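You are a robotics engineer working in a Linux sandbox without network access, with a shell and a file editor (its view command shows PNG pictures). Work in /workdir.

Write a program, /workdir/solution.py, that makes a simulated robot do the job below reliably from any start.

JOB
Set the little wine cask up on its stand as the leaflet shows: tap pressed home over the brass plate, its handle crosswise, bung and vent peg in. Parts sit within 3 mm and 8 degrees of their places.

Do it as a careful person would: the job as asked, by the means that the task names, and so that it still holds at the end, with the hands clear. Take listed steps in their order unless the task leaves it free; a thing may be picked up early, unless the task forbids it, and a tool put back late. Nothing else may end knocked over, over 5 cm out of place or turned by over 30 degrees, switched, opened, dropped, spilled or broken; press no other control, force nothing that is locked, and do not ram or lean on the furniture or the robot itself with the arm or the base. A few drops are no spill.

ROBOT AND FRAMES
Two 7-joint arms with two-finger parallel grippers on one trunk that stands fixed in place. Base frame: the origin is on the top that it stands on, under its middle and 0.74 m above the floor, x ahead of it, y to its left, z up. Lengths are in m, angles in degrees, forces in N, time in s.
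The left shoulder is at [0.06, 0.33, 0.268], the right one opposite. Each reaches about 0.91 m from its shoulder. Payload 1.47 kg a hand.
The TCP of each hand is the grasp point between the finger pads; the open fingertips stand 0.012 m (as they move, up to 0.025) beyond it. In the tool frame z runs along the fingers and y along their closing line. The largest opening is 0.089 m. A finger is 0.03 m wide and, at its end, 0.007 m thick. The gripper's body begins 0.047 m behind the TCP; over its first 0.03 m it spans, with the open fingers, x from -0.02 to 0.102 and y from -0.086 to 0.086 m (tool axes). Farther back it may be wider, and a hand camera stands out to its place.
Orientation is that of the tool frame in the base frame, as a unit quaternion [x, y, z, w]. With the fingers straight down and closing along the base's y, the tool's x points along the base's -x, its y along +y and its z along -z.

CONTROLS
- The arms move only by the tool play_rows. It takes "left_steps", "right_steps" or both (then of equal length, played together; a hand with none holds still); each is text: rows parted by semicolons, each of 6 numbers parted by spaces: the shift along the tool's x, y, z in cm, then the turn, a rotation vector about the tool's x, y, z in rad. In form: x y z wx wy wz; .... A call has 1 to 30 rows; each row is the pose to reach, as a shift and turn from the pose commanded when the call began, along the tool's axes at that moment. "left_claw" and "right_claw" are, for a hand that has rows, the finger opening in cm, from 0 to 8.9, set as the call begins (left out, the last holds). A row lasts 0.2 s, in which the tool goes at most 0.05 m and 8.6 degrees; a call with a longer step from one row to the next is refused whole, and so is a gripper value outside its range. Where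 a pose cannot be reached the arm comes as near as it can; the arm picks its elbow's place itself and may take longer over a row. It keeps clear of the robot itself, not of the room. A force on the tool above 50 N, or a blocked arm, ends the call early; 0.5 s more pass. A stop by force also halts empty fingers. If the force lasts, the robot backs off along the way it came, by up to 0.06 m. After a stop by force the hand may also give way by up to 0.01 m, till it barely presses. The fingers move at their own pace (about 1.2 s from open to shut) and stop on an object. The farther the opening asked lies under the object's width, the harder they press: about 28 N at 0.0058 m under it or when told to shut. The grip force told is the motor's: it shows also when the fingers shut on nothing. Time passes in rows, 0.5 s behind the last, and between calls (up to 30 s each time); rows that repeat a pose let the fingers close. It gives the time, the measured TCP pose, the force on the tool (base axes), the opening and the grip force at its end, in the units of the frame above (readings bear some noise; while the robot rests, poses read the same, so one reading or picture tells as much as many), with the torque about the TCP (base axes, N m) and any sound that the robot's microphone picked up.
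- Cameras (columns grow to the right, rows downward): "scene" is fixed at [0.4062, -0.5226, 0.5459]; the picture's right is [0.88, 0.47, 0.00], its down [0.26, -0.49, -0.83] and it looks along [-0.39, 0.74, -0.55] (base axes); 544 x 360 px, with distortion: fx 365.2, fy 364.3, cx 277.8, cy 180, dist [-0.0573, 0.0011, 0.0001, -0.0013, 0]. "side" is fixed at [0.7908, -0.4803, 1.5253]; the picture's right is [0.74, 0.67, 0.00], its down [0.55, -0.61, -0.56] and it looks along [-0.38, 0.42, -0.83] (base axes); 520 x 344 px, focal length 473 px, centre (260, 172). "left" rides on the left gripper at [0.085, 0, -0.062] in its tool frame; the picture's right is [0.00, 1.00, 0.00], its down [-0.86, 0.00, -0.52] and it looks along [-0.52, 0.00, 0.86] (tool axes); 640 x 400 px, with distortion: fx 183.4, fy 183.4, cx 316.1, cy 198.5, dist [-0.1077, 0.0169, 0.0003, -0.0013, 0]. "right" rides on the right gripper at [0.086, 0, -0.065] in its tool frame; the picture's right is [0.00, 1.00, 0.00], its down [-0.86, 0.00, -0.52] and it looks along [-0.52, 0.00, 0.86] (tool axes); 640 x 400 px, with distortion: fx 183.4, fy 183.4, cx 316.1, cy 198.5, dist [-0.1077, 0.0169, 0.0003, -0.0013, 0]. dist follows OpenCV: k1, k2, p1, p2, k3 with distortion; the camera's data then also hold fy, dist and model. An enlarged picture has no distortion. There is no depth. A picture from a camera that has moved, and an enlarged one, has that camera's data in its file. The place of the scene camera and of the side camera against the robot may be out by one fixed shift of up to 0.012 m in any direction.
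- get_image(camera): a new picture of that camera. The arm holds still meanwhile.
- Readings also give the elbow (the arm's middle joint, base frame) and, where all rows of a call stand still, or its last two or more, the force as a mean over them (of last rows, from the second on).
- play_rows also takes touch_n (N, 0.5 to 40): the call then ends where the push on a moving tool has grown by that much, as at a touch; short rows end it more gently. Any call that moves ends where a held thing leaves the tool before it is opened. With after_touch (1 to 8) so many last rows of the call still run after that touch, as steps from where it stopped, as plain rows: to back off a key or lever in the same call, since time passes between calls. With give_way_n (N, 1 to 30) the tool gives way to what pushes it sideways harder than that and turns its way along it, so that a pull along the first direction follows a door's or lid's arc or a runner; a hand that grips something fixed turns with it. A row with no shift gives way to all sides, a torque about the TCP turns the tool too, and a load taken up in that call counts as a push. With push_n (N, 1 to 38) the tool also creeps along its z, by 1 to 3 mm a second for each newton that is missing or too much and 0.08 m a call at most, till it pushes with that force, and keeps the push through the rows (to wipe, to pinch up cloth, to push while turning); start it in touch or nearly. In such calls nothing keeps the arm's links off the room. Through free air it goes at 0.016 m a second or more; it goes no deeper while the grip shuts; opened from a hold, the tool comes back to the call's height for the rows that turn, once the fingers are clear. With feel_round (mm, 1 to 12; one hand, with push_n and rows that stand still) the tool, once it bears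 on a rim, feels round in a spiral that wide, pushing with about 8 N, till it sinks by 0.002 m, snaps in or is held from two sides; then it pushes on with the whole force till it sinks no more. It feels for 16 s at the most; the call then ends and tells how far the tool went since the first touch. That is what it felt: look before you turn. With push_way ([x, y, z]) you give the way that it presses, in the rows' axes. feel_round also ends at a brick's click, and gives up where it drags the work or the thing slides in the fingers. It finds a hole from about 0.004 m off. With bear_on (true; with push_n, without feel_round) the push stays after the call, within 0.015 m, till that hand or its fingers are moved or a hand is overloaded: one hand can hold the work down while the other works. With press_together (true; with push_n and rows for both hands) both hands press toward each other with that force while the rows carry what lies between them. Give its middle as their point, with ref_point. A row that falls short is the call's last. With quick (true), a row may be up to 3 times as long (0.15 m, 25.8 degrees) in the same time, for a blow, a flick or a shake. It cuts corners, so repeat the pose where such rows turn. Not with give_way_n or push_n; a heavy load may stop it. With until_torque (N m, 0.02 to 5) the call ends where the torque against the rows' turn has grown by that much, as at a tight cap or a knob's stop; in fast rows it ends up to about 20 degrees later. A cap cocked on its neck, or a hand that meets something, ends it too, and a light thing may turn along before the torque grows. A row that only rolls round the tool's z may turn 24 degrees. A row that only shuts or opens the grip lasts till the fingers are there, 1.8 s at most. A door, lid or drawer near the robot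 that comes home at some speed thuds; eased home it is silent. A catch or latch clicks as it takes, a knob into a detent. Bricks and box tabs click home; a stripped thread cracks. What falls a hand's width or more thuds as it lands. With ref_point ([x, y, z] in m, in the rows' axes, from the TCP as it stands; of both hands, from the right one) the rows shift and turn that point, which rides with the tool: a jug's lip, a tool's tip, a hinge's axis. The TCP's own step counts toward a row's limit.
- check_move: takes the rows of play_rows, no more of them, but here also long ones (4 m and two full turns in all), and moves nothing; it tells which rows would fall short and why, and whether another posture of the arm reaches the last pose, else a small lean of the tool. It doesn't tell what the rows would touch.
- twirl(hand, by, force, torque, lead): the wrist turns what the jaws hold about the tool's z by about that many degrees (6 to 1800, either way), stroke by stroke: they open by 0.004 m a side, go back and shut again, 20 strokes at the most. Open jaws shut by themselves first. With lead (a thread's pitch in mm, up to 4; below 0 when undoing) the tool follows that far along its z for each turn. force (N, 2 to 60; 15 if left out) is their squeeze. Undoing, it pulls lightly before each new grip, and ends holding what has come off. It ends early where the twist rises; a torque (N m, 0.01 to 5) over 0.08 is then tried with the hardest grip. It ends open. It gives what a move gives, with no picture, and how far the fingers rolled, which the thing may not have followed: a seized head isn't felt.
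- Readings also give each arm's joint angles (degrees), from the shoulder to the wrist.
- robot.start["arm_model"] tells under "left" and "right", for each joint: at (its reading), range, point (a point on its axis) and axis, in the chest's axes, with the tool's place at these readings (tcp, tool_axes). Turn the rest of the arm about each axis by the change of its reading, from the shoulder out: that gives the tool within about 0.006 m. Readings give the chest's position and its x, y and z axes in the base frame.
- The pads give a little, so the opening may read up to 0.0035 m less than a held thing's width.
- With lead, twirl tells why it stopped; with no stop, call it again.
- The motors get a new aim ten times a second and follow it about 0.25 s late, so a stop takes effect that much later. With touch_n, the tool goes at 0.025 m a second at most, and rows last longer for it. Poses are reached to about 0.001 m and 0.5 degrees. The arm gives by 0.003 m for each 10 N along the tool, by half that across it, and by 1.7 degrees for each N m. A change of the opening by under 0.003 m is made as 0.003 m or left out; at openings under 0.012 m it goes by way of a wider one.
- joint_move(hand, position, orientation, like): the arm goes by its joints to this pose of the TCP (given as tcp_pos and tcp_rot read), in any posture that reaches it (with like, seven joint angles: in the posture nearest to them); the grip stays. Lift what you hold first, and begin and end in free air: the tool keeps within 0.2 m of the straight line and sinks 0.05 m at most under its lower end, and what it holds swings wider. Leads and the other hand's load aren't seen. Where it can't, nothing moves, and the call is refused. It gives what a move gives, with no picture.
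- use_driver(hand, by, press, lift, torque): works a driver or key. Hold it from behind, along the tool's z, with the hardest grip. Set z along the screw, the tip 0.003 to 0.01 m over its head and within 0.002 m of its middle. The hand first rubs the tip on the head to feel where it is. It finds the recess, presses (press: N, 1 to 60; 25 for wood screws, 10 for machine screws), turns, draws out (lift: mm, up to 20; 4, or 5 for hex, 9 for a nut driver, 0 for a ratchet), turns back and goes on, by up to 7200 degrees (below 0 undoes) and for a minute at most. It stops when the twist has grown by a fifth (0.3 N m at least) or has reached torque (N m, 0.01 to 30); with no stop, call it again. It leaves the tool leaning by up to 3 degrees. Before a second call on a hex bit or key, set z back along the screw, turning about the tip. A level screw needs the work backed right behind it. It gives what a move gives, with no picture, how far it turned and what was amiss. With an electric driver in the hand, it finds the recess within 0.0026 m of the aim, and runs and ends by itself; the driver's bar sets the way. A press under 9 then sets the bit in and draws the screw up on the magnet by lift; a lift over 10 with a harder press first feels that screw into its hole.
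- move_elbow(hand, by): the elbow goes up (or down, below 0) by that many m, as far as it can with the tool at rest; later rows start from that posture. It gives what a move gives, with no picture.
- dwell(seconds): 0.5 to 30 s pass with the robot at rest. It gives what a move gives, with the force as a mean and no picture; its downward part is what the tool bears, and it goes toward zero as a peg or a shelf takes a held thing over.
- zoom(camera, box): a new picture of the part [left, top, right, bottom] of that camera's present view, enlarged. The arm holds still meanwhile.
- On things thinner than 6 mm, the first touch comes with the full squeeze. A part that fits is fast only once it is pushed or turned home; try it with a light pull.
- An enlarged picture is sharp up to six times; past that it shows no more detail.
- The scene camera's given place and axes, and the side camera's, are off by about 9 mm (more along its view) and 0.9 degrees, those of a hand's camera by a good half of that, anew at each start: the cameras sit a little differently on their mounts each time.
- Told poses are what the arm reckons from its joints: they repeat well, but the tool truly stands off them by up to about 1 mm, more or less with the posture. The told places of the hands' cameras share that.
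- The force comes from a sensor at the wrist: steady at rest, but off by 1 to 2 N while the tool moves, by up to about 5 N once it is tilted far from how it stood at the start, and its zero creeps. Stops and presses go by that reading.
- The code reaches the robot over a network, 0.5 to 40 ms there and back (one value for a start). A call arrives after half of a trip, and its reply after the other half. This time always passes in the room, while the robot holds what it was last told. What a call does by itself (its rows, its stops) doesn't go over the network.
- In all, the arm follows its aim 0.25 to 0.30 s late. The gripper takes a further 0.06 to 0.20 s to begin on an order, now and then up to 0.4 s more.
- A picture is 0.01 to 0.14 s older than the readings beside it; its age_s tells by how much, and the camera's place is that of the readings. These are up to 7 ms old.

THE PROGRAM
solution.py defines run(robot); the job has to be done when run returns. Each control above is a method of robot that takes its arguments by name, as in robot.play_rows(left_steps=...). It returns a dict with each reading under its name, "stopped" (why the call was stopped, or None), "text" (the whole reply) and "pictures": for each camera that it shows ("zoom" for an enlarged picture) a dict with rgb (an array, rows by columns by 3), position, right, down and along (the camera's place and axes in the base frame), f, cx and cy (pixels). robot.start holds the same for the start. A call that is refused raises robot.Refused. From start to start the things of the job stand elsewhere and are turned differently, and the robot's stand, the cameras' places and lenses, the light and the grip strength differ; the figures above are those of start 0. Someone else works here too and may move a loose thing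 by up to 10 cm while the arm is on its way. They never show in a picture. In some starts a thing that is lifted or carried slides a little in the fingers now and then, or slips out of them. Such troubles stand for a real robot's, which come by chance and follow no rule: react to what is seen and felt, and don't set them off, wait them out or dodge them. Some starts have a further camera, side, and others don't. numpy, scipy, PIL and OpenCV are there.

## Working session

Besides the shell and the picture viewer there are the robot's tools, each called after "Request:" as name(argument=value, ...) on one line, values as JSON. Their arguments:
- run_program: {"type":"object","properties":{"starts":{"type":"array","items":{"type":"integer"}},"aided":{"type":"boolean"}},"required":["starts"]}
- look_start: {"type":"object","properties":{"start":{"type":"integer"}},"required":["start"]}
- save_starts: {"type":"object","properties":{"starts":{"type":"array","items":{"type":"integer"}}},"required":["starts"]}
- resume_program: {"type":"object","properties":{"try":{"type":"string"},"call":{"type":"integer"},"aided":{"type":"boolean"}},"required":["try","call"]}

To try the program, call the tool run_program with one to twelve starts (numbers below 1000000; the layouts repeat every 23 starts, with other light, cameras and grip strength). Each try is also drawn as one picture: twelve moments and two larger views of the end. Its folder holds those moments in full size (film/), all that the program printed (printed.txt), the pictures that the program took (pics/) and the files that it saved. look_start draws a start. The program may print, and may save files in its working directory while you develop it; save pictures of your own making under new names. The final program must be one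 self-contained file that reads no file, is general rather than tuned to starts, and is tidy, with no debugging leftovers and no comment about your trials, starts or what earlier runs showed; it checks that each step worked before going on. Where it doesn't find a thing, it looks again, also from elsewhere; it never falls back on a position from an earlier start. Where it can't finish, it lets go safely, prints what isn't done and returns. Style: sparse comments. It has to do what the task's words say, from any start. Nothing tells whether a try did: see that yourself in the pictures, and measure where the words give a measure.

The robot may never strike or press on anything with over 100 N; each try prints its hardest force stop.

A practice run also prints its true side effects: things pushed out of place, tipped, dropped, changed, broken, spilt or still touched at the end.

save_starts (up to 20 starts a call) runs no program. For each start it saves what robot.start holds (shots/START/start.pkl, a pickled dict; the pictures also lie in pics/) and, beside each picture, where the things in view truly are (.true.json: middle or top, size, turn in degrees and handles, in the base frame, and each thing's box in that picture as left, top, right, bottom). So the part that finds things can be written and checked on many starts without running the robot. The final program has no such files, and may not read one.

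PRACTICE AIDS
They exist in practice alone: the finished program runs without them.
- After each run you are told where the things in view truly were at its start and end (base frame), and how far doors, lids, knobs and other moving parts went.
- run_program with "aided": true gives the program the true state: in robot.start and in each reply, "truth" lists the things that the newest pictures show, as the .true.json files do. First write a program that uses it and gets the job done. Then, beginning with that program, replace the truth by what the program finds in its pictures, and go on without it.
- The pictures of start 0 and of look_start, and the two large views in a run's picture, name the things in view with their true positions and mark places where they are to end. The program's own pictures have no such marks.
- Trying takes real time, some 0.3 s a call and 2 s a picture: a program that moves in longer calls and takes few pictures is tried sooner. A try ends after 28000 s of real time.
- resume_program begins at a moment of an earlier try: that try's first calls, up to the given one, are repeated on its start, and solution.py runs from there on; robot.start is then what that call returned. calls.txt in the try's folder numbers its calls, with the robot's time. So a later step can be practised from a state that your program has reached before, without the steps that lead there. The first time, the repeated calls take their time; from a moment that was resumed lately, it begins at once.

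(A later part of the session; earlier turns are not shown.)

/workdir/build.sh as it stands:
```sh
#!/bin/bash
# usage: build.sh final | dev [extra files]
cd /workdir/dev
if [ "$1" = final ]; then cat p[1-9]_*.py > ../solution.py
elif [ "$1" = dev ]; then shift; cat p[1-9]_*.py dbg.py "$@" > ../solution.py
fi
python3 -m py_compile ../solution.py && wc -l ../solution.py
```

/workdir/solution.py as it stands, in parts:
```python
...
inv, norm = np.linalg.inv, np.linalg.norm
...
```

Request:
run_program(starts=[184,185,186,188,192,187], aided=true)

```text
start 184: the program ran to its end; ended at 249 s after 181 calls; force stops 0; side effects: none; picture: runs/044_start184/film.png
truly, at the start (base frame, m): cask stand base middle [0.208, 0.118, 0.01], turned 80.0 degrees; cask saddle middle [0.16, -0.12, 0.034], turned 90.0 degrees; cask saddle middle [0.09, -0.12, 0.034], turned 90.0 degrees; notched rail middle [0.278, -0.101, 0.01], turned 78.0 degrees; little wine cask middle [0.01, 0.15, 0.07], turned 180.0 degrees; tap handle middle [0.175, 0.42, 0.02], turned -180.0 degrees; wooden bung middle [0.175, 0.475, 0.018], turned 90.0 degrees; vent peg middle [0.175, 0.525, 0.019], turned 90.0 degrees; brass tap middle [0.175, 0.345, 0.022], turned -180.0 degrees
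truly, at the end (base frame, m): cask stand base middle [0.208, 0.118, 0.01], turned 80.0 degrees; cask saddle middle [0.211, 0.132, 0.039], turned 169.0 degrees; cask saddle middle [0.197, 0.054, 0.039], turned 169.0 degrees; notched rail middle [0.204, 0.092, 0.037], turned 79.0 degrees; little wine cask middle [0.204, 0.093, 0.116], turned 170.0 degrees; tap handle middle [0.175, 0.42, 0.02], turned -180.0 degrees; wooden bung middle [0.175, 0.475, 0.018], turned 90.0 degrees; vent peg middle [0.175, 0.525, 0.019], turned 90.0 degrees; brass tap middle [0.175, 0.345, 0.022], turned -180.0 degrees

start 185: the program ran to its end; ended at 278 s after 201 calls; force stops 0; side effects: none; picture: runs/044_start185/film.png
truly, at the start (base frame, m): cask stand base middle [0.199, 0.127, 0.01], turned 115.0 degrees; cask saddle middle [0.16, -0.12, 0.034], turned 90.0 degrees; cask saddle middle [0.09, -0.12, 0.034], turned 90.0 degrees; notched rail middle [0.242, -0.106, 0.01], turned 80.0 degrees; little wine cask middle [0.01, 0.15, 0.07], turned -180.0 degrees; tap handle middle [0.175, 0.42, 0.02], turned -180.0 degrees; wooden bung middle [0.175, 0.475, 0.018], turned 90.0 degrees; vent peg middle [0.175, 0.525, 0.019], turned 90.0 degrees; brass tap middle [0.175, 0.345, 0.022], turned -180.0 degrees
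truly, at the end (base frame, m): cask stand base middle [0.212, 0.127, 0.01], turned 110.0 degrees; cask saddle middle [0.207, 0.141, 0.039], turned -160.0 degrees; cask saddle middle [0.234, 0.066, 0.039], turned -160.0 degrees; notched rail middle [0.22, 0.103, 0.037], turned 110.0 degrees; little wine cask middle [0.22, 0.105, 0.116], turned -160.0 degrees; tap handle middle [0.175, 0.42, 0.02], turned -180.0 degrees; wooden bung middle [0.175, 0.475, 0.018], turned 90.0 degrees; vent peg middle [0.175, 0.525, 0.019], turned 90.0 degrees; brass tap middle [0.175, 0.345, 0.022], turned -180.0 degrees

start 186: the program ran to its end; ended at 256 s after 187 calls; force stops 0; side effects: none; picture: runs/044_start186/film.png
truly, at the start (base frame, m): cask stand base middle [0.239, 0.109, 0.01], turned 117.0 degrees; cask saddle middle [0.21, -0.12, 0.034], turned 90.0 degrees; cask saddle middle [0.14, -0.12, 0.034], turned 90.0 degrees; notched rail middle [0.263, -0.13, 0.01], turned 102.0 degrees; little wine cask middle [0.06, 0.15, 0.07], turned -180.0 degrees; tap handle middle [0.225, 0.42, 0.02], turned -180.0 degrees; wooden bung middle [0.225, 0.475, 0.018], turned 90.0 degrees; vent peg middle [0.225, 0.525, 0.019], turned 90.0 degrees; brass tap middle [0.225, 0.345, 0.022], turned -180.0 degrees
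truly, at the end (base frame, m): cask stand base middle [0.24, 0.11, 0.01], turned 117.0 degrees; cask saddle middle [0.232, 0.123, 0.039], turned -153.0 degrees; cask saddle middle [0.269, 0.052, 0.039], turned -153.0 degrees; notched rail middle [0.25, 0.087, 0.037], turned 117.0 degrees; little wine cask middle [0.25, 0.088, 0.116], turned -153.0 degrees; tap handle middle [0.225, 0.42, 0.02], turned -180.0 degrees; wooden bung middle [0.225, 0.475, 0.018], turned 90.0 degrees; vent peg middle [0.225, 0.525, 0.019], turned 90.0 degrees; brass tap middle [0.225, 0.345, 0.022], turned -180.0 degrees

start 188: the program ran to its end; ended at 249 s after 183 calls; force stops 0; side effects: none; picture: runs/044_start188/film.png
truly, at the start (base frame, m): cask stand base middle [0.174, 0.126, 0.01], turned 83.0 degrees; cask saddle middle [0.16, -0.12, 0.034], turned 90.0 degrees; cask saddle middle [0.09, -0.12, 0.034], turned 90.0 degrees; notched rail middle [0.221, -0.121, 0.01], turned 82.0 degrees; little wine cask middle [0.01, 0.15, 0.07], turned -180.0 degrees; tap handle middle [0.175, 0.42, 0.02], turned -180.0 degrees; wooden bung middle [0.175, 0.475, 0.018], turned 90.0 degrees; vent peg middle [0.175, 0.525, 0.019], turned 90.0 degrees; brass tap middle [0.175, 0.345, 0.022], turned -180.0 degrees
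truly, at the end (base frame, m): cask stand base middle [0.174, 0.125, 0.01], turned 84.0 degrees; cask saddle middle [0.176, 0.141, 0.039], turned 174.0 degrees; cask saddle middle [0.167, 0.061, 0.039], turned 174.0 degrees; notched rail middle [0.171, 0.1, 0.037], turned 84.0 degrees; little wine cask middle [0.171, 0.1, 0.116], turned 174.0 degrees; tap handle middle [0.175, 0.42, 0.02], turned -180.0 degrees; wooden bung middle [0.175, 0.475, 0.018], turned 90.0 degrees; vent peg middle [0.175, 0.525, 0.019], turned 90.0 degrees; brass tap middle [0.175, 0.345, 0.022], turned -180.0 degrees

start 192: the program ran to its end; ended at 258 s after 196 calls; force stops 0; side effects: none; picture: runs/044_start192/film.png
truly, at the start (base frame, m): cask stand base middle [0.184, 0.103, 0.01], turned 110.0 degrees; cask saddle middle [0.16, -0.12, 0.034], turned 90.0 degrees; cask saddle middle [0.09, -0.12, 0.034], turned 90.0 degrees; notched rail middle [0.224, -0.117, 0.01], turned 63.0 degrees; little wine cask middle [0.01, 0.15, 0.07], turned 180.0 degrees; tap handle middle [0.175, 0.42, 0.02], turned -180.0 degrees; wooden bung middle [0.175, 0.475, 0.018], turned 90.0 degrees; vent peg middle [0.175, 0.525, 0.019], turned 90.0 degrees; brass tap middle [0.175, 0.345, 0.022], turned -180.0 degrees
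truly, at the end (base frame, m): cask stand base middle [0.195, 0.103, 0.01], turned 106.0 degrees; cask saddle middle [0.191, 0.118, 0.039], turned -164.0 degrees; cask saddle middle [0.213, 0.041, 0.039], turned -163.0 degrees; notched rail middle [0.202, 0.079, 0.037], turned 106.0 degrees; little wine cask middle [0.202, 0.079, 0.116], turned -164.0 degrees; tap handle middle [0.175, 0.42, 0.02], turned -180.0 degrees; wooden bung middle [0.175, 0.475, 0.018], turned 90.0 degrees; vent peg middle [0.175, 0.525, 0.019], turned 90.0 degrees; brass tap middle [0.175, 0.345, 0.022], turned -180.0 degrees

start 187: the program ran to its end; ended at 245 s after 182 calls; force stops 0; side effects: none; picture: runs/044_start187/film.png
truly, at the start (base frame, m): cask stand base middle [0.241, 0.168, 0.01], turned 62.0 degrees; cask saddle middle [0.21, -0.12, 0.034], turned 90.0 degrees; cask saddle middle [0.14, -0.12, 0.034], turned 90.0 degrees; notched rail middle [0.262, -0.074, 0.01], turned 85.0 degrees; little wine cask middle [0.06, 0.15, 0.07], turned -180.0 degrees; tap handle middle [0.225, 0.42, 0.02], turned -180.0 degrees; wooden bung middle [0.225, 0.475, 0.018], turned 90.0 degrees; vent peg middle [0.225, 0.525, 0.019], turned 90.0 degrees; brass tap middle [0.225, 0.345, 0.022], turned -180.0 degrees
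truly, at the end (base frame, m): cask stand base middle [0.241, 0.168, 0.01], turned 62.0 degrees; cask saddle middle [0.248, 0.182, 0.039], turned 152.0 degrees; cask saddle middle [0.21, 0.111, 0.039], turned 152.0 degrees; notched rail middle [0.228, 0.146, 0.037], turned 62.0 degrees; little wine cask middle [0.229, 0.146, 0.116], turned 152.0 degrees; tap handle middle [0.225, 0.42, 0.02], turned -180.0 degrees; wooden bung middle [0.225, 0.475, 0.018], turned 90.0 degrees; vent peg middle [0.225, 0.525, 0.019], turned 90.0 degrees; brass tap middle [0.225, 0.345, 0.022], turned -180.0 degrees
```

```bash
cd /workdir; ./build.sh final; awk 'length>120{print FILENAME": "FNR}' solution.py; grep -nE "open\(|pickle|truth|/workdir|imwrite|BLIND" solution.py; cp dev/p[1-9]_*.py dev_bak_ctx11/; cp solution.py final_ctx11.py; md5sum solution.py
```

```text
1938 ../solution.py
b154a1984beaf52e54a56fc2ccddd215  solution.py
```

Request:
run_program(starts=[194,195,196,197,198,199,200,201,202,203,204,205])

```text
start 194: the program ran to its end; ended at 504 s after 368 calls; force stops 0; side effects: none; picture: runs/045_start194/film.png
truly, at the start (base frame, m): cask stand base middle [0.262, 0.164, 0.01], turned 76.0 degrees; cask saddle middle [0.21, -0.12, 0.034], turned 90.0 degrees; cask saddle middle [0.14, -0.12, 0.034], turned 90.0 degrees; notched rail middle [0.277, -0.136, 0.01], turned 77.0 degrees; little wine cask middle [0.06, 0.15, 0.07], turned 180.0 degrees; tap handle middle [0.225, 0.42, 0.02], turned -180.0 degrees; wooden bung middle [0.225, 0.475, 0.018], turned 90.0 degrees; vent peg middle [0.225, 0.525, 0.019], turned 90.0 degrees; brass tap middle [0.225, 0.345, 0.022], turned -180.0 degrees
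truly, at the end (base frame, m): cask stand base middle [0.262, 0.165, 0.01], turned 76.0 degrees; cask saddle middle [0.265, 0.179, 0.039], turned 166.0 degrees; cask saddle middle [0.246, 0.101, 0.039], turned 166.0 degrees; notched rail middle [0.256, 0.14, 0.037], turned 76.0 degrees; little wine cask middle [0.255, 0.139, 0.115], turned 166.0 degrees; tap handle middle [0.278, 0.233, 0.097], turned 167.0 degrees; wooden bung middle [0.256, 0.139, 0.155], turned 77.0 degrees; vent peg middle [0.256, 0.14, 0.168], turned 77.0 degrees; brass tap middle [0.273, 0.213, 0.074], turned 166.0 degrees

start 195: the program ran to its end; ended at 531 s after 396 calls; force stops 0; side effects: none; picture: runs/045_start195/film.png
truly, at the start (base frame, m): cask stand base middle [0.161, 0.104, 0.01], turned 84.0 degrees; cask saddle middle [0.16, -0.12, 0.034], turned 90.0 degrees; cask saddle middle [0.09, -0.12, 0.034], turned 90.0 degrees; notched rail middle [0.263, -0.165, 0.01], turned 107.0 degrees; little wine cask middle [0.01, 0.15, 0.07], turned 180.0 degrees; tap handle middle [0.175, 0.42, 0.02], turned -180.0 degrees; wooden bung middle [0.175, 0.475, 0.018], turned 90.0 degrees; vent peg middle [0.175, 0.525, 0.019], turned 90.0 degrees; brass tap middle [0.175, 0.345, 0.022], turned -180.0 degrees
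truly, at the end (base frame, m): cask stand base middle [0.161, 0.104, 0.01], turned 84.0 degrees; cask saddle middle [0.162, 0.119, 0.039], turned 174.0 degrees; cask saddle middle [0.154, 0.039, 0.039], turned 174.0 degrees; notched rail middle [0.158, 0.079, 0.037], turned 84.0 degrees; little wine cask middle [0.158, 0.079, 0.116], turned 174.0 degrees; tap handle middle [0.168, 0.174, 0.098], turned 174.0 degrees; wooden bung middle [0.158, 0.079, 0.155], turned 84.0 degrees; vent peg middle [0.158, 0.079, 0.168], turned 104.0 degrees; brass tap middle [0.165, 0.155, 0.075], turned 174.0 degrees

start 196: the program ran to its end; ended at 508 s after 369 calls; force stops 0; side effects: none; picture: runs/045_start196/film.png
truly, at the start (base frame, m): cask stand base middle [0.244, 0.121, 0.01], turned 72.0 degrees; cask saddle middle [0.21, -0.12, 0.034], turned 90.0 degrees; cask saddle middle [0.14, -0.12, 0.034], turned 90.0 degrees; notched rail middle [0.288, -0.086, 0.01], turned 96.0 degrees; little wine cask middle [0.06, 0.15, 0.07], turned -180.0 degrees; tap handle middle [0.225, 0.42, 0.02], turned -180.0 degrees; wooden bung middle [0.225, 0.475, 0.018], turned 90.0 degrees; vent peg middle [0.225, 0.525, 0.019], turned 90.0 degrees; brass tap middle [0.225, 0.345, 0.022], turned -180.0 degrees
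truly, at the end (base frame, m): cask stand base middle [0.244, 0.122, 0.01], turned 71.0 degrees; cask saddle middle [0.248, 0.136, 0.039], turned 161.0 degrees; cask saddle middle [0.223, 0.06, 0.039], turned 161.0 degrees; notched rail middle [0.235, 0.098, 0.037], turned 71.0 degrees; little wine cask middle [0.236, 0.099, 0.116], turned 162.0 degrees; tap handle middle [0.266, 0.19, 0.098], turned 162.0 degrees; wooden bung middle [0.236, 0.098, 0.155], turned 72.0 degrees; vent peg middle [0.236, 0.098, 0.168], turned 72.0 degrees; brass tap middle [0.26, 0.171, 0.075], turned 162.0 degrees

start 197: the program ran to its end; ended at 503 s after 379 calls; force stops 0; side effects: none; picture: runs/045_start197/film.png
truly, at the start (base frame, m): cask stand base middle [0.225, 0.113, 0.01], turned 75.0 degrees; cask saddle middle [0.21, -0.12, 0.034], turned 90.0 degrees; cask saddle middle [0.14, -0.12, 0.034], turned 90.0 degrees; notched rail middle [0.255, -0.114, 0.01], turned 104.0 degrees; little wine cask middle [0.06, 0.15, 0.07], turned -180.0 degrees; tap handle middle [0.225, 0.42, 0.02], turned -180.0 degrees; wooden bung middle [0.225, 0.475, 0.018], turned 90.0 degrees; vent peg middle [0.225, 0.525, 0.019], turned 90.0 degrees; brass tap middle [0.225, 0.345, 0.022], turned -180.0 degrees
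truly, at the end (base frame, m): cask stand base middle [0.225, 0.113, 0.01], turned 75.0 degrees; cask saddle middle [0.229, 0.128, 0.039], turned 165.0 degrees; cask saddle middle [0.208, 0.05, 0.039], turned 165.0 degrees; notched rail middle [0.218, 0.089, 0.037], turned 75.0 degrees; little wine cask middle [0.218, 0.087, 0.115], turned 165.0 degrees; tap handle middle [0.243, 0.18, 0.097], turned 165.0 degrees; wooden bung middle [0.218, 0.087, 0.155], turned 76.0 degrees; vent peg middle [0.218, 0.088, 0.168], turned 75.0 degrees; brass tap middle [0.237, 0.161, 0.074], turned 165.0 degrees

start 198: the program ran to its end; ended at 500 s after 373 calls; force stops 0; side effects: none; picture: runs/045_start198/film.png
truly, at the start (base frame, m): cask stand base middle [0.168, 0.109, 0.01], turned 78.0 degrees; cask saddle middle [0.16, -0.12, 0.034], turned 90.0 degrees; cask saddle middle [0.09, -0.12, 0.034], turned 90.0 degrees; notched rail middle [0.242, -0.092, 0.01], turned 110.0 degrees; little wine cask middle [0.01, 0.15, 0.07], turned -180.0 degrees; tap handle middle [0.175, 0.42, 0.02], turned -180.0 degrees; wooden bung middle [0.175, 0.475, 0.018], turned 90.0 degrees; vent peg middle [0.175, 0.525, 0.019], turned 90.0 degrees; brass tap middle [0.175, 0.345, 0.022], turned -180.0 degrees
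truly, at the end (base frame, m): cask stand base middle [0.168, 0.109, 0.01], turned 78.0 degrees; cask saddle middle [0.171, 0.124, 0.039], turned 168.0 degrees; cask saddle middle [0.154, 0.045, 0.039], turned 168.0 degrees; notched rail middle [0.162, 0.085, 0.037], turned 78.0 degrees; little wine cask middle [0.162, 0.084, 0.115], turned 168.0 degrees; tap handle middle [0.182, 0.178, 0.097], turned 167.0 degrees; wooden bung middle [0.162, 0.084, 0.155], turned 78.0 degrees; vent peg middle [0.162, 0.084, 0.168], turned 78.0 degrees; brass tap middle [0.178, 0.158, 0.074], turned 168.0 degrees

start 199: the program ran to its end; ended at 543 s after 398 calls; force stops 0; side effects: none; picture: runs/045_start199/film.png
truly, at the start (base frame, m): cask stand base middle [0.212, 0.127, 0.01], turned 88.0 degrees; cask saddle middle [0.16, -0.12, 0.034], turned 90.0 degrees; cask saddle middle [0.09, -0.12, 0.034], turned 90.0 degrees; notched rail middle [0.29, -0.13, 0.01], turned 95.0 degrees; little wine cask middle [0.01, 0.15, 0.07], turned -180.0 degrees; tap handle middle [0.175, 0.42, 0.02], turned -180.0 degrees; wooden bung middle [0.175, 0.475, 0.018], turned 90.0 degrees; vent peg middle [0.175, 0.525, 0.019], turned 90.0 degrees; brass tap middle [0.175, 0.345, 0.022], turned -180.0 degrees
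truly, at the end (base frame, m): cask stand base middle [0.212, 0.127, 0.01], turned 88.0 degrees; cask saddle middle [0.212, 0.142, 0.039], turned 178.0 degrees; cask saddle middle [0.21, 0.062, 0.039], turned 178.0 degrees; notched rail middle [0.211, 0.102, 0.037], turned 89.0 degrees; little wine cask middle [0.211, 0.103, 0.116], turned 178.0 degrees; tap handle middle [0.214, 0.198, 0.098], turned 179.0 degrees; wooden bung middle [0.211, 0.102, 0.155], turned 89.0 degrees; vent peg middle [0.21, 0.102, 0.169], turned 90.0 degrees; brass tap middle [0.213, 0.179, 0.075], turned 178.0 degrees

start 200: the program ran to its end; ended at 495 s after 370 calls; force stops 0; side effects: none; picture: runs/045_start200/film.png
truly, at the start (base frame, m): cask stand base middle [0.205, 0.171, 0.01], turned 84.0 degrees; cask saddle middle [0.16, -0.12, 0.034], turned 90.0 degrees; cask saddle middle [0.09, -0.12, 0.034], turned 90.0 degrees; notched rail middle [0.245, -0.026, 0.01], turned 114.0 degrees; little wine cask middle [0.01, 0.15, 0.07], turned -180.0 degrees; tap handle middle [0.175, 0.42, 0.02], turned -180.0 degrees; wooden bung middle [0.175, 0.475, 0.018], turned 90.0 degrees; vent peg middle [0.175, 0.525, 0.019], turned 90.0 degrees; brass tap middle [0.175, 0.345, 0.022], turned -180.0 degrees
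truly, at the end (base frame, m): cask stand base middle [0.205, 0.171, 0.01], turned 84.0 degrees; cask saddle middle [0.206, 0.187, 0.039], turned 174.0 degrees; cask saddle middle [0.198, 0.107, 0.039], turned 174.0 degrees; notched rail middle [0.202, 0.146, 0.037], turned 84.0 degrees; little wine cask middle [0.202, 0.146, 0.116], turned 174.0 degrees; tap handle middle [0.212, 0.242, 0.098], turned 174.0 degrees; wooden bung middle [0.202, 0.146, 0.155], turned 85.0 degrees; vent peg middle [0.201, 0.146, 0.169], turned 84.0 degrees; brass tap middle [0.209, 0.222, 0.075], turned 174.0 degrees

start 201: the program ran to its end; ended at 496 s after 377 calls; force stops 0; side effects: none; picture: runs/045_start201/film.png
truly, at the start (base frame, m): cask stand base middle [0.253, 0.151, 0.01], turned 75.0 degrees; cask saddle middle [0.21, -0.12, 0.034], turned 90.0 degrees; cask saddle middle [0.14, -0.12, 0.034], turned 90.0 degrees; notched rail middle [0.306, -0.095, 0.01], turned 108.0 degrees; little wine cask middle [0.06, 0.15, 0.07], turned 180.0 degrees; tap handle middle [0.225, 0.42, 0.02], turned -180.0 degrees; wooden bung middle [0.225, 0.475, 0.018], turned 90.0 degrees; vent peg middle [0.225, 0.525, 0.019], turned 90.0 degrees; brass tap middle [0.225, 0.345, 0.022], turned -180.0 degrees
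truly, at the end (base frame, m): cask stand base middle [0.253, 0.151, 0.01], turned 75.0 degrees; cask saddle middle [0.257, 0.166, 0.039], turned 165.0 degrees; cask saddle middle [0.236, 0.088, 0.039], turned 165.0 degrees; notched rail middle [0.246, 0.127, 0.037], turned 75.0 degrees; little wine cask middle [0.246, 0.127, 0.116], turned 165.0 degrees; tap handle middle [0.272, 0.22, 0.098], turned 165.0 degrees; wooden bung middle [0.247, 0.127, 0.155], turned 75.0 degrees; vent peg middle [0.247, 0.127, 0.169], turned 75.0 degrees; brass tap middle [0.266, 0.2, 0.075], turned 165.0 degrees

start 202: the program ran to its end; ended at 511 s after 386 calls; force stops 0; side effects: none; picture: runs/045_start202/film.png
truly, at the start (base frame, m): cask stand base middle [0.257, 0.161, 0.01], turned 107.0 degrees; cask saddle middle [0.21, -0.12, 0.034], turned 90.0 degrees; cask saddle middle [0.14, -0.12, 0.034], turned 90.0 degrees; notched rail middle [0.328, -0.159, 0.01], turned 86.0 degrees; little wine cask middle [0.06, 0.15, 0.07], turned -180.0 degrees; tap handle middle [0.225, 0.42, 0.02], turned -180.0 degrees; wooden bung middle [0.225, 0.475, 0.018], turned 90.0 degrees; vent peg middle [0.225, 0.525, 0.019], turned 90.0 degrees; brass tap middle [0.225, 0.345, 0.022], turned -180.0 degrees
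truly, at the end (base frame, m): cask stand base middle [0.257, 0.161, 0.01], turned 107.0 degrees; cask saddle middle [0.252, 0.176, 0.039], turned -163.0 degrees; cask saddle middle [0.276, 0.099, 0.039], turned -163.0 degrees; notched rail middle [0.264, 0.138, 0.037], turned 107.0 degrees; little wine cask middle [0.264, 0.137, 0.116], turned -163.0 degrees; tap handle middle [0.236, 0.229, 0.098], turned -163.0 degrees; wooden bung middle [0.264, 0.137, 0.155], turned 107.0 degrees; vent peg middle [0.264, 0.137, 0.168], turned 107.0 degrees; brass tap middle [0.242, 0.21, 0.075], turned -163.0 degrees

start 203: the program ran to its end; ended at 493 s after 369 calls; force stops 0; side effects: none; picture: runs/045_start203/film.png
truly, at the start (base frame, m): cask stand base middle [0.204, 0.174, 0.01], turned 92.0 degrees; cask saddle middle [0.21, -0.12, 0.034], turned 90.0 degrees; cask saddle middle [0.14, -0.12, 0.034], turned 90.0 degrees; notched rail middle [0.271, -0.17, 0.01], turned 85.0 degrees; little wine cask middle [0.06, 0.15, 0.07], turned 180.0 degrees; tap handle middle [0.225, 0.42, 0.02], turned -180.0 degrees; wooden bung middle [0.225, 0.475, 0.018], turned 90.0 degrees; vent peg middle [0.225, 0.525, 0.019], turned 90.0 degrees; brass tap middle [0.225, 0.345, 0.022], turned -180.0 degrees
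truly, at the end (base frame, m): cask stand base middle [0.204, 0.174, 0.01], turned 92.0 degrees; cask saddle middle [0.203, 0.19, 0.039], turned -178.0 degrees; cask saddle middle [0.206, 0.109, 0.039], turned -178.0 degrees; notched rail middle [0.204, 0.149, 0.037], turned 92.0 degrees; little wine cask middle [0.205, 0.148, 0.115], turned -178.0 degrees; tap handle middle [0.201, 0.244, 0.097], turned -178.0 degrees; wooden bung middle [0.205, 0.148, 0.155], turned 92.0 degrees; vent peg middle [0.205, 0.148, 0.168], turned 94.0 degrees; brass tap middle [0.202, 0.224, 0.074], turned -178.0 degrees

start 204: the program ran to its end; ended at 495 s after 372 calls; force stops 0; side effects: none; picture: runs/045_start204/film.png
truly, at the start (base frame, m): cask stand base middle [0.204, 0.129, 0.01], turned 79.0 degrees; cask saddle middle [0.16, -0.12, 0.034], turned 90.0 degrees; cask saddle middle [0.09, -0.12, 0.034], turned 90.0 degrees; notched rail middle [0.241, -0.158, 0.01], turned 80.0 degrees; little wine cask middle [0.01, 0.15, 0.07], turned -180.0 degrees; tap handle middle [0.175, 0.42, 0.02], turned -180.0 degrees; wooden bung middle [0.175, 0.475, 0.018], turned 90.0 degrees; vent peg middle [0.175, 0.525, 0.019], turned 90.0 degrees; brass tap middle [0.175, 0.345, 0.022], turned -180.0 degrees
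truly, at the end (base frame, m): cask stand base middle [0.204, 0.13, 0.01], turned 79.0 degrees; cask saddle middle [0.207, 0.145, 0.039], turned 169.0 degrees; cask saddle middle [0.192, 0.065, 0.039], turned 169.0 degrees; notched rail middle [0.199, 0.105, 0.037], turned 79.0 degrees; little wine cask middle [0.199, 0.105, 0.116], turned 169.0 degrees; tap handle middle [0.218, 0.199, 0.098], turned 169.0 degrees; wooden bung middle [0.199, 0.105, 0.155], turned 79.0 degrees; vent peg middle [0.199, 0.105, 0.169], turned 53.0 degrees; brass tap middle [0.214, 0.18, 0.075], turned 169.0 degrees

start 205: the program ran to its end; ended at 1088 s after 640 calls; force stops 0; side effects: none; picture: runs/045_start205/film.png
truly, at the start (base frame, m): cask stand base middle [0.213, 0.174, 0.01], turned 103.0 degrees; cask saddle middle [0.16, -0.12, 0.034], turned 90.0 degrees; cask saddle middle [0.09, -0.12, 0.034], turned 90.0 degrees; notched rail middle [0.24, -0.049, 0.01], turned 102.0 degrees; little wine cask middle [0.01, 0.15, 0.07], turned 180.0 degrees; tap handle middle [0.175, 0.42, 0.02], turned -180.0 degrees; wooden bung middle [0.175, 0.475, 0.018], turned 90.0 degrees; vent peg middle [0.175, 0.525, 0.019], turned 90.0 degrees; brass tap middle [0.175, 0.345, 0.022], turned -180.0 degrees
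truly, at the end (base frame, m): cask stand base middle [0.216, 0.175, 0.01], turned 102.0 degrees; cask saddle middle [0.212, 0.19, 0.039], turned -168.0 degrees; cask saddle middle [0.229, 0.111, 0.039], turned -168.0 degrees; notched rail middle [0.22, 0.151, 0.037], turned 102.0 degrees; little wine cask middle [0.221, 0.15, 0.116], turned -168.0 degrees; tap handle middle [0.202, 0.244, 0.097], turned -169.0 degrees; wooden bung middle [0.221, 0.15, 0.155], turned 101.0 degrees; vent peg middle [0.221, 0.15, 0.168], turned 22.0 degrees; brass tap middle [0.205, 0.224, 0.075], turned -168.0 degrees
vent peg in: the vent peg left the fingers
```

```bash
cd /workdir; md5sum solution.py; python3 - <<'E'
import numpy as np
R={194:((262,165,76),(265,179),(246,101),(256,140),(255,139),(278,233,167),(256,139),(256,140),(273,213)),
195:((161,104,84),(162,119),(154,39),(158,79),(158,79),(168,174,174),(158,79),(158,79),(165,155)),
196:((244,122,71),(248,136),(223,60),(235,98),(236,99),(266,190,162),(236,98),(236,98),(260,171)),
197:((225,113,75),(229,128),(208,50),(218,89),(218,87),(243,180,165),(218,87),(218,88),(237,161)),
198:((168,109,78),(171,124),(154,45),(162,85),(162,84),(182,178,167),(162,84),(162,84),(178,158)),
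199:((212,127,88),(212,142),(210,62),(211,102),(211,103),(214,198,179),(211,102),(210,102),(213,179)),
200:((205,171,84),(206,187),(198,107),(202,146),(202,146),(212,242,174),(202,146),(201,146),(209,222)),
201:((253,151,75),(257,166),(236,88),(246,127),(246,127),(272,220,165),(247,127),(247,127),(266,200)),
202:((257,161,107),(252,176),(276,99),(264,138),(264,137),(236,229,-163),(264,137),(264,137),(242,210)),
203:((204,174,92),(203,190),(206,109),(204,149),(205,148),(201,244,-178),(205,148),(205,148),(202,224)),
204:((204,130,79),(207,145),(192,65),(199,105),(199,105),(218,199,169),(199,105),(199,105),(214,180)),
205:((216,175,102),(212,190),(229,111),(220,151),(221,150),(202,244,-169),(221,150),(221,150),(205,224))}
for k,(b,*p) in R.items():
    d=np.array([np.cos(np.radians(b[2])),np.sin(np.radians(b[2]))])
    e=[np.linalg.norm(np.array(q[:2])-b[:2]-s*d) for q,s in zip(p,(15,-65,-25,-25,71,-25,-25,51))]
    print(k,'worst %.1f mm'%max(e),'handle off crosswise',(p[4][2]-b[2]-90+180)%360-180)
E
cat runs/045_start205/printed.txt
```

```text
b154a1984beaf52e54a56fc2ccddd215  solution.py
194 worst 2.0 mm handle off crosswise 1
195 worst 1.4 mm handle off crosswise 0
196 worst 1.4 mm handle off crosswise 1
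197 worst 1.9 mm handle off crosswise 0
198 worst 1.1 mm handle off crosswise -1
199 worst 1.3 mm handle off crosswise 1
200 worst 1.4 mm handle off crosswise 0
201 worst 0.8 mm handle off crosswise 0
202 worst 1.0 mm handle off crosswise 0
203 worst 1.1 mm handle off crosswise 0
204 worst 1.3 mm handle off crosswise 0
205 worst 1.3 mm handle off crosswise -1
vent peg in: the vent peg left the fingers
```

View /workdir/runs/045_start205/film.png

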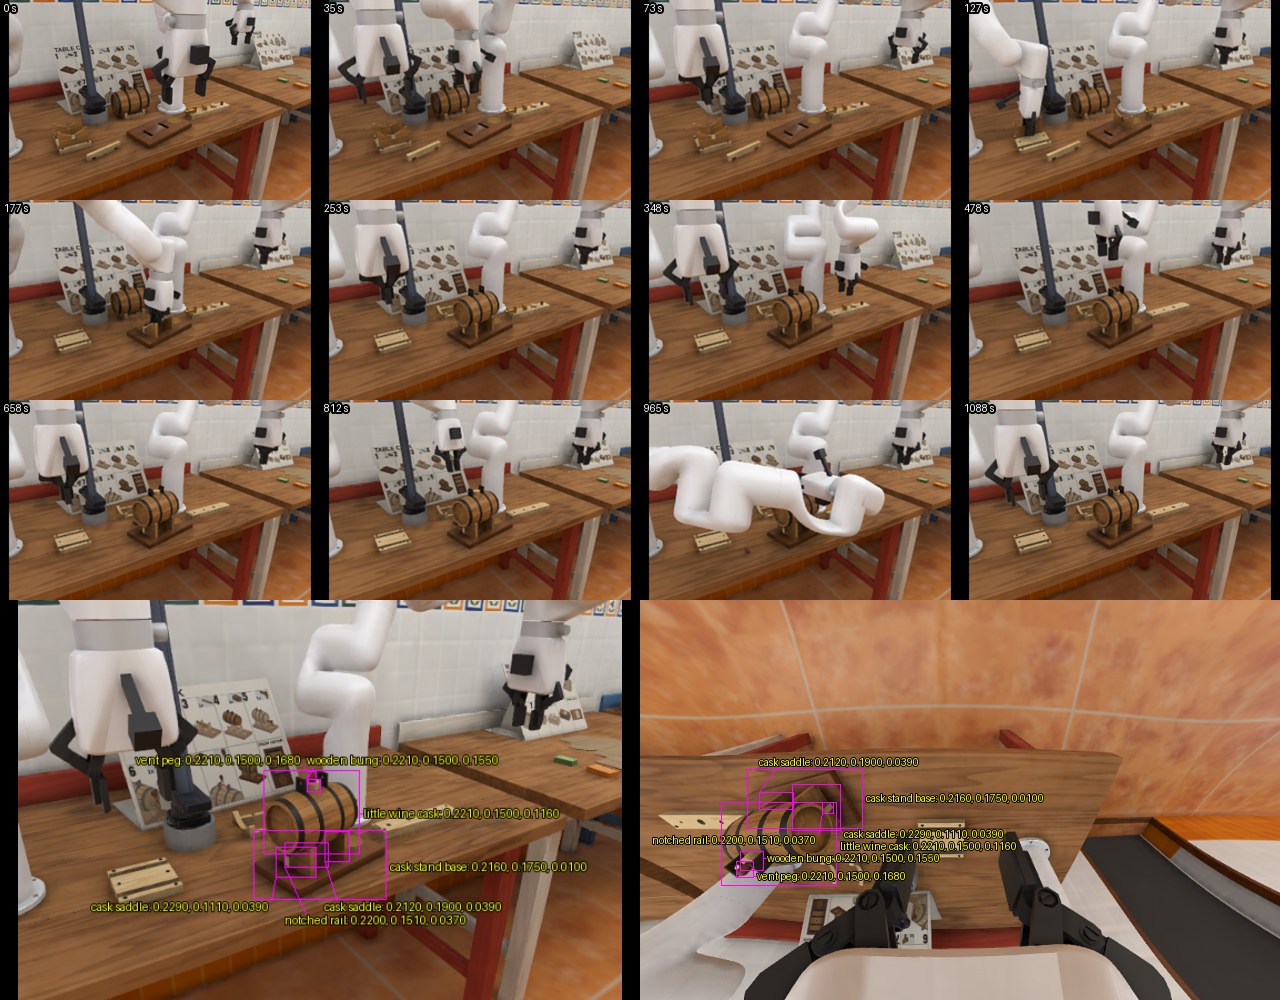

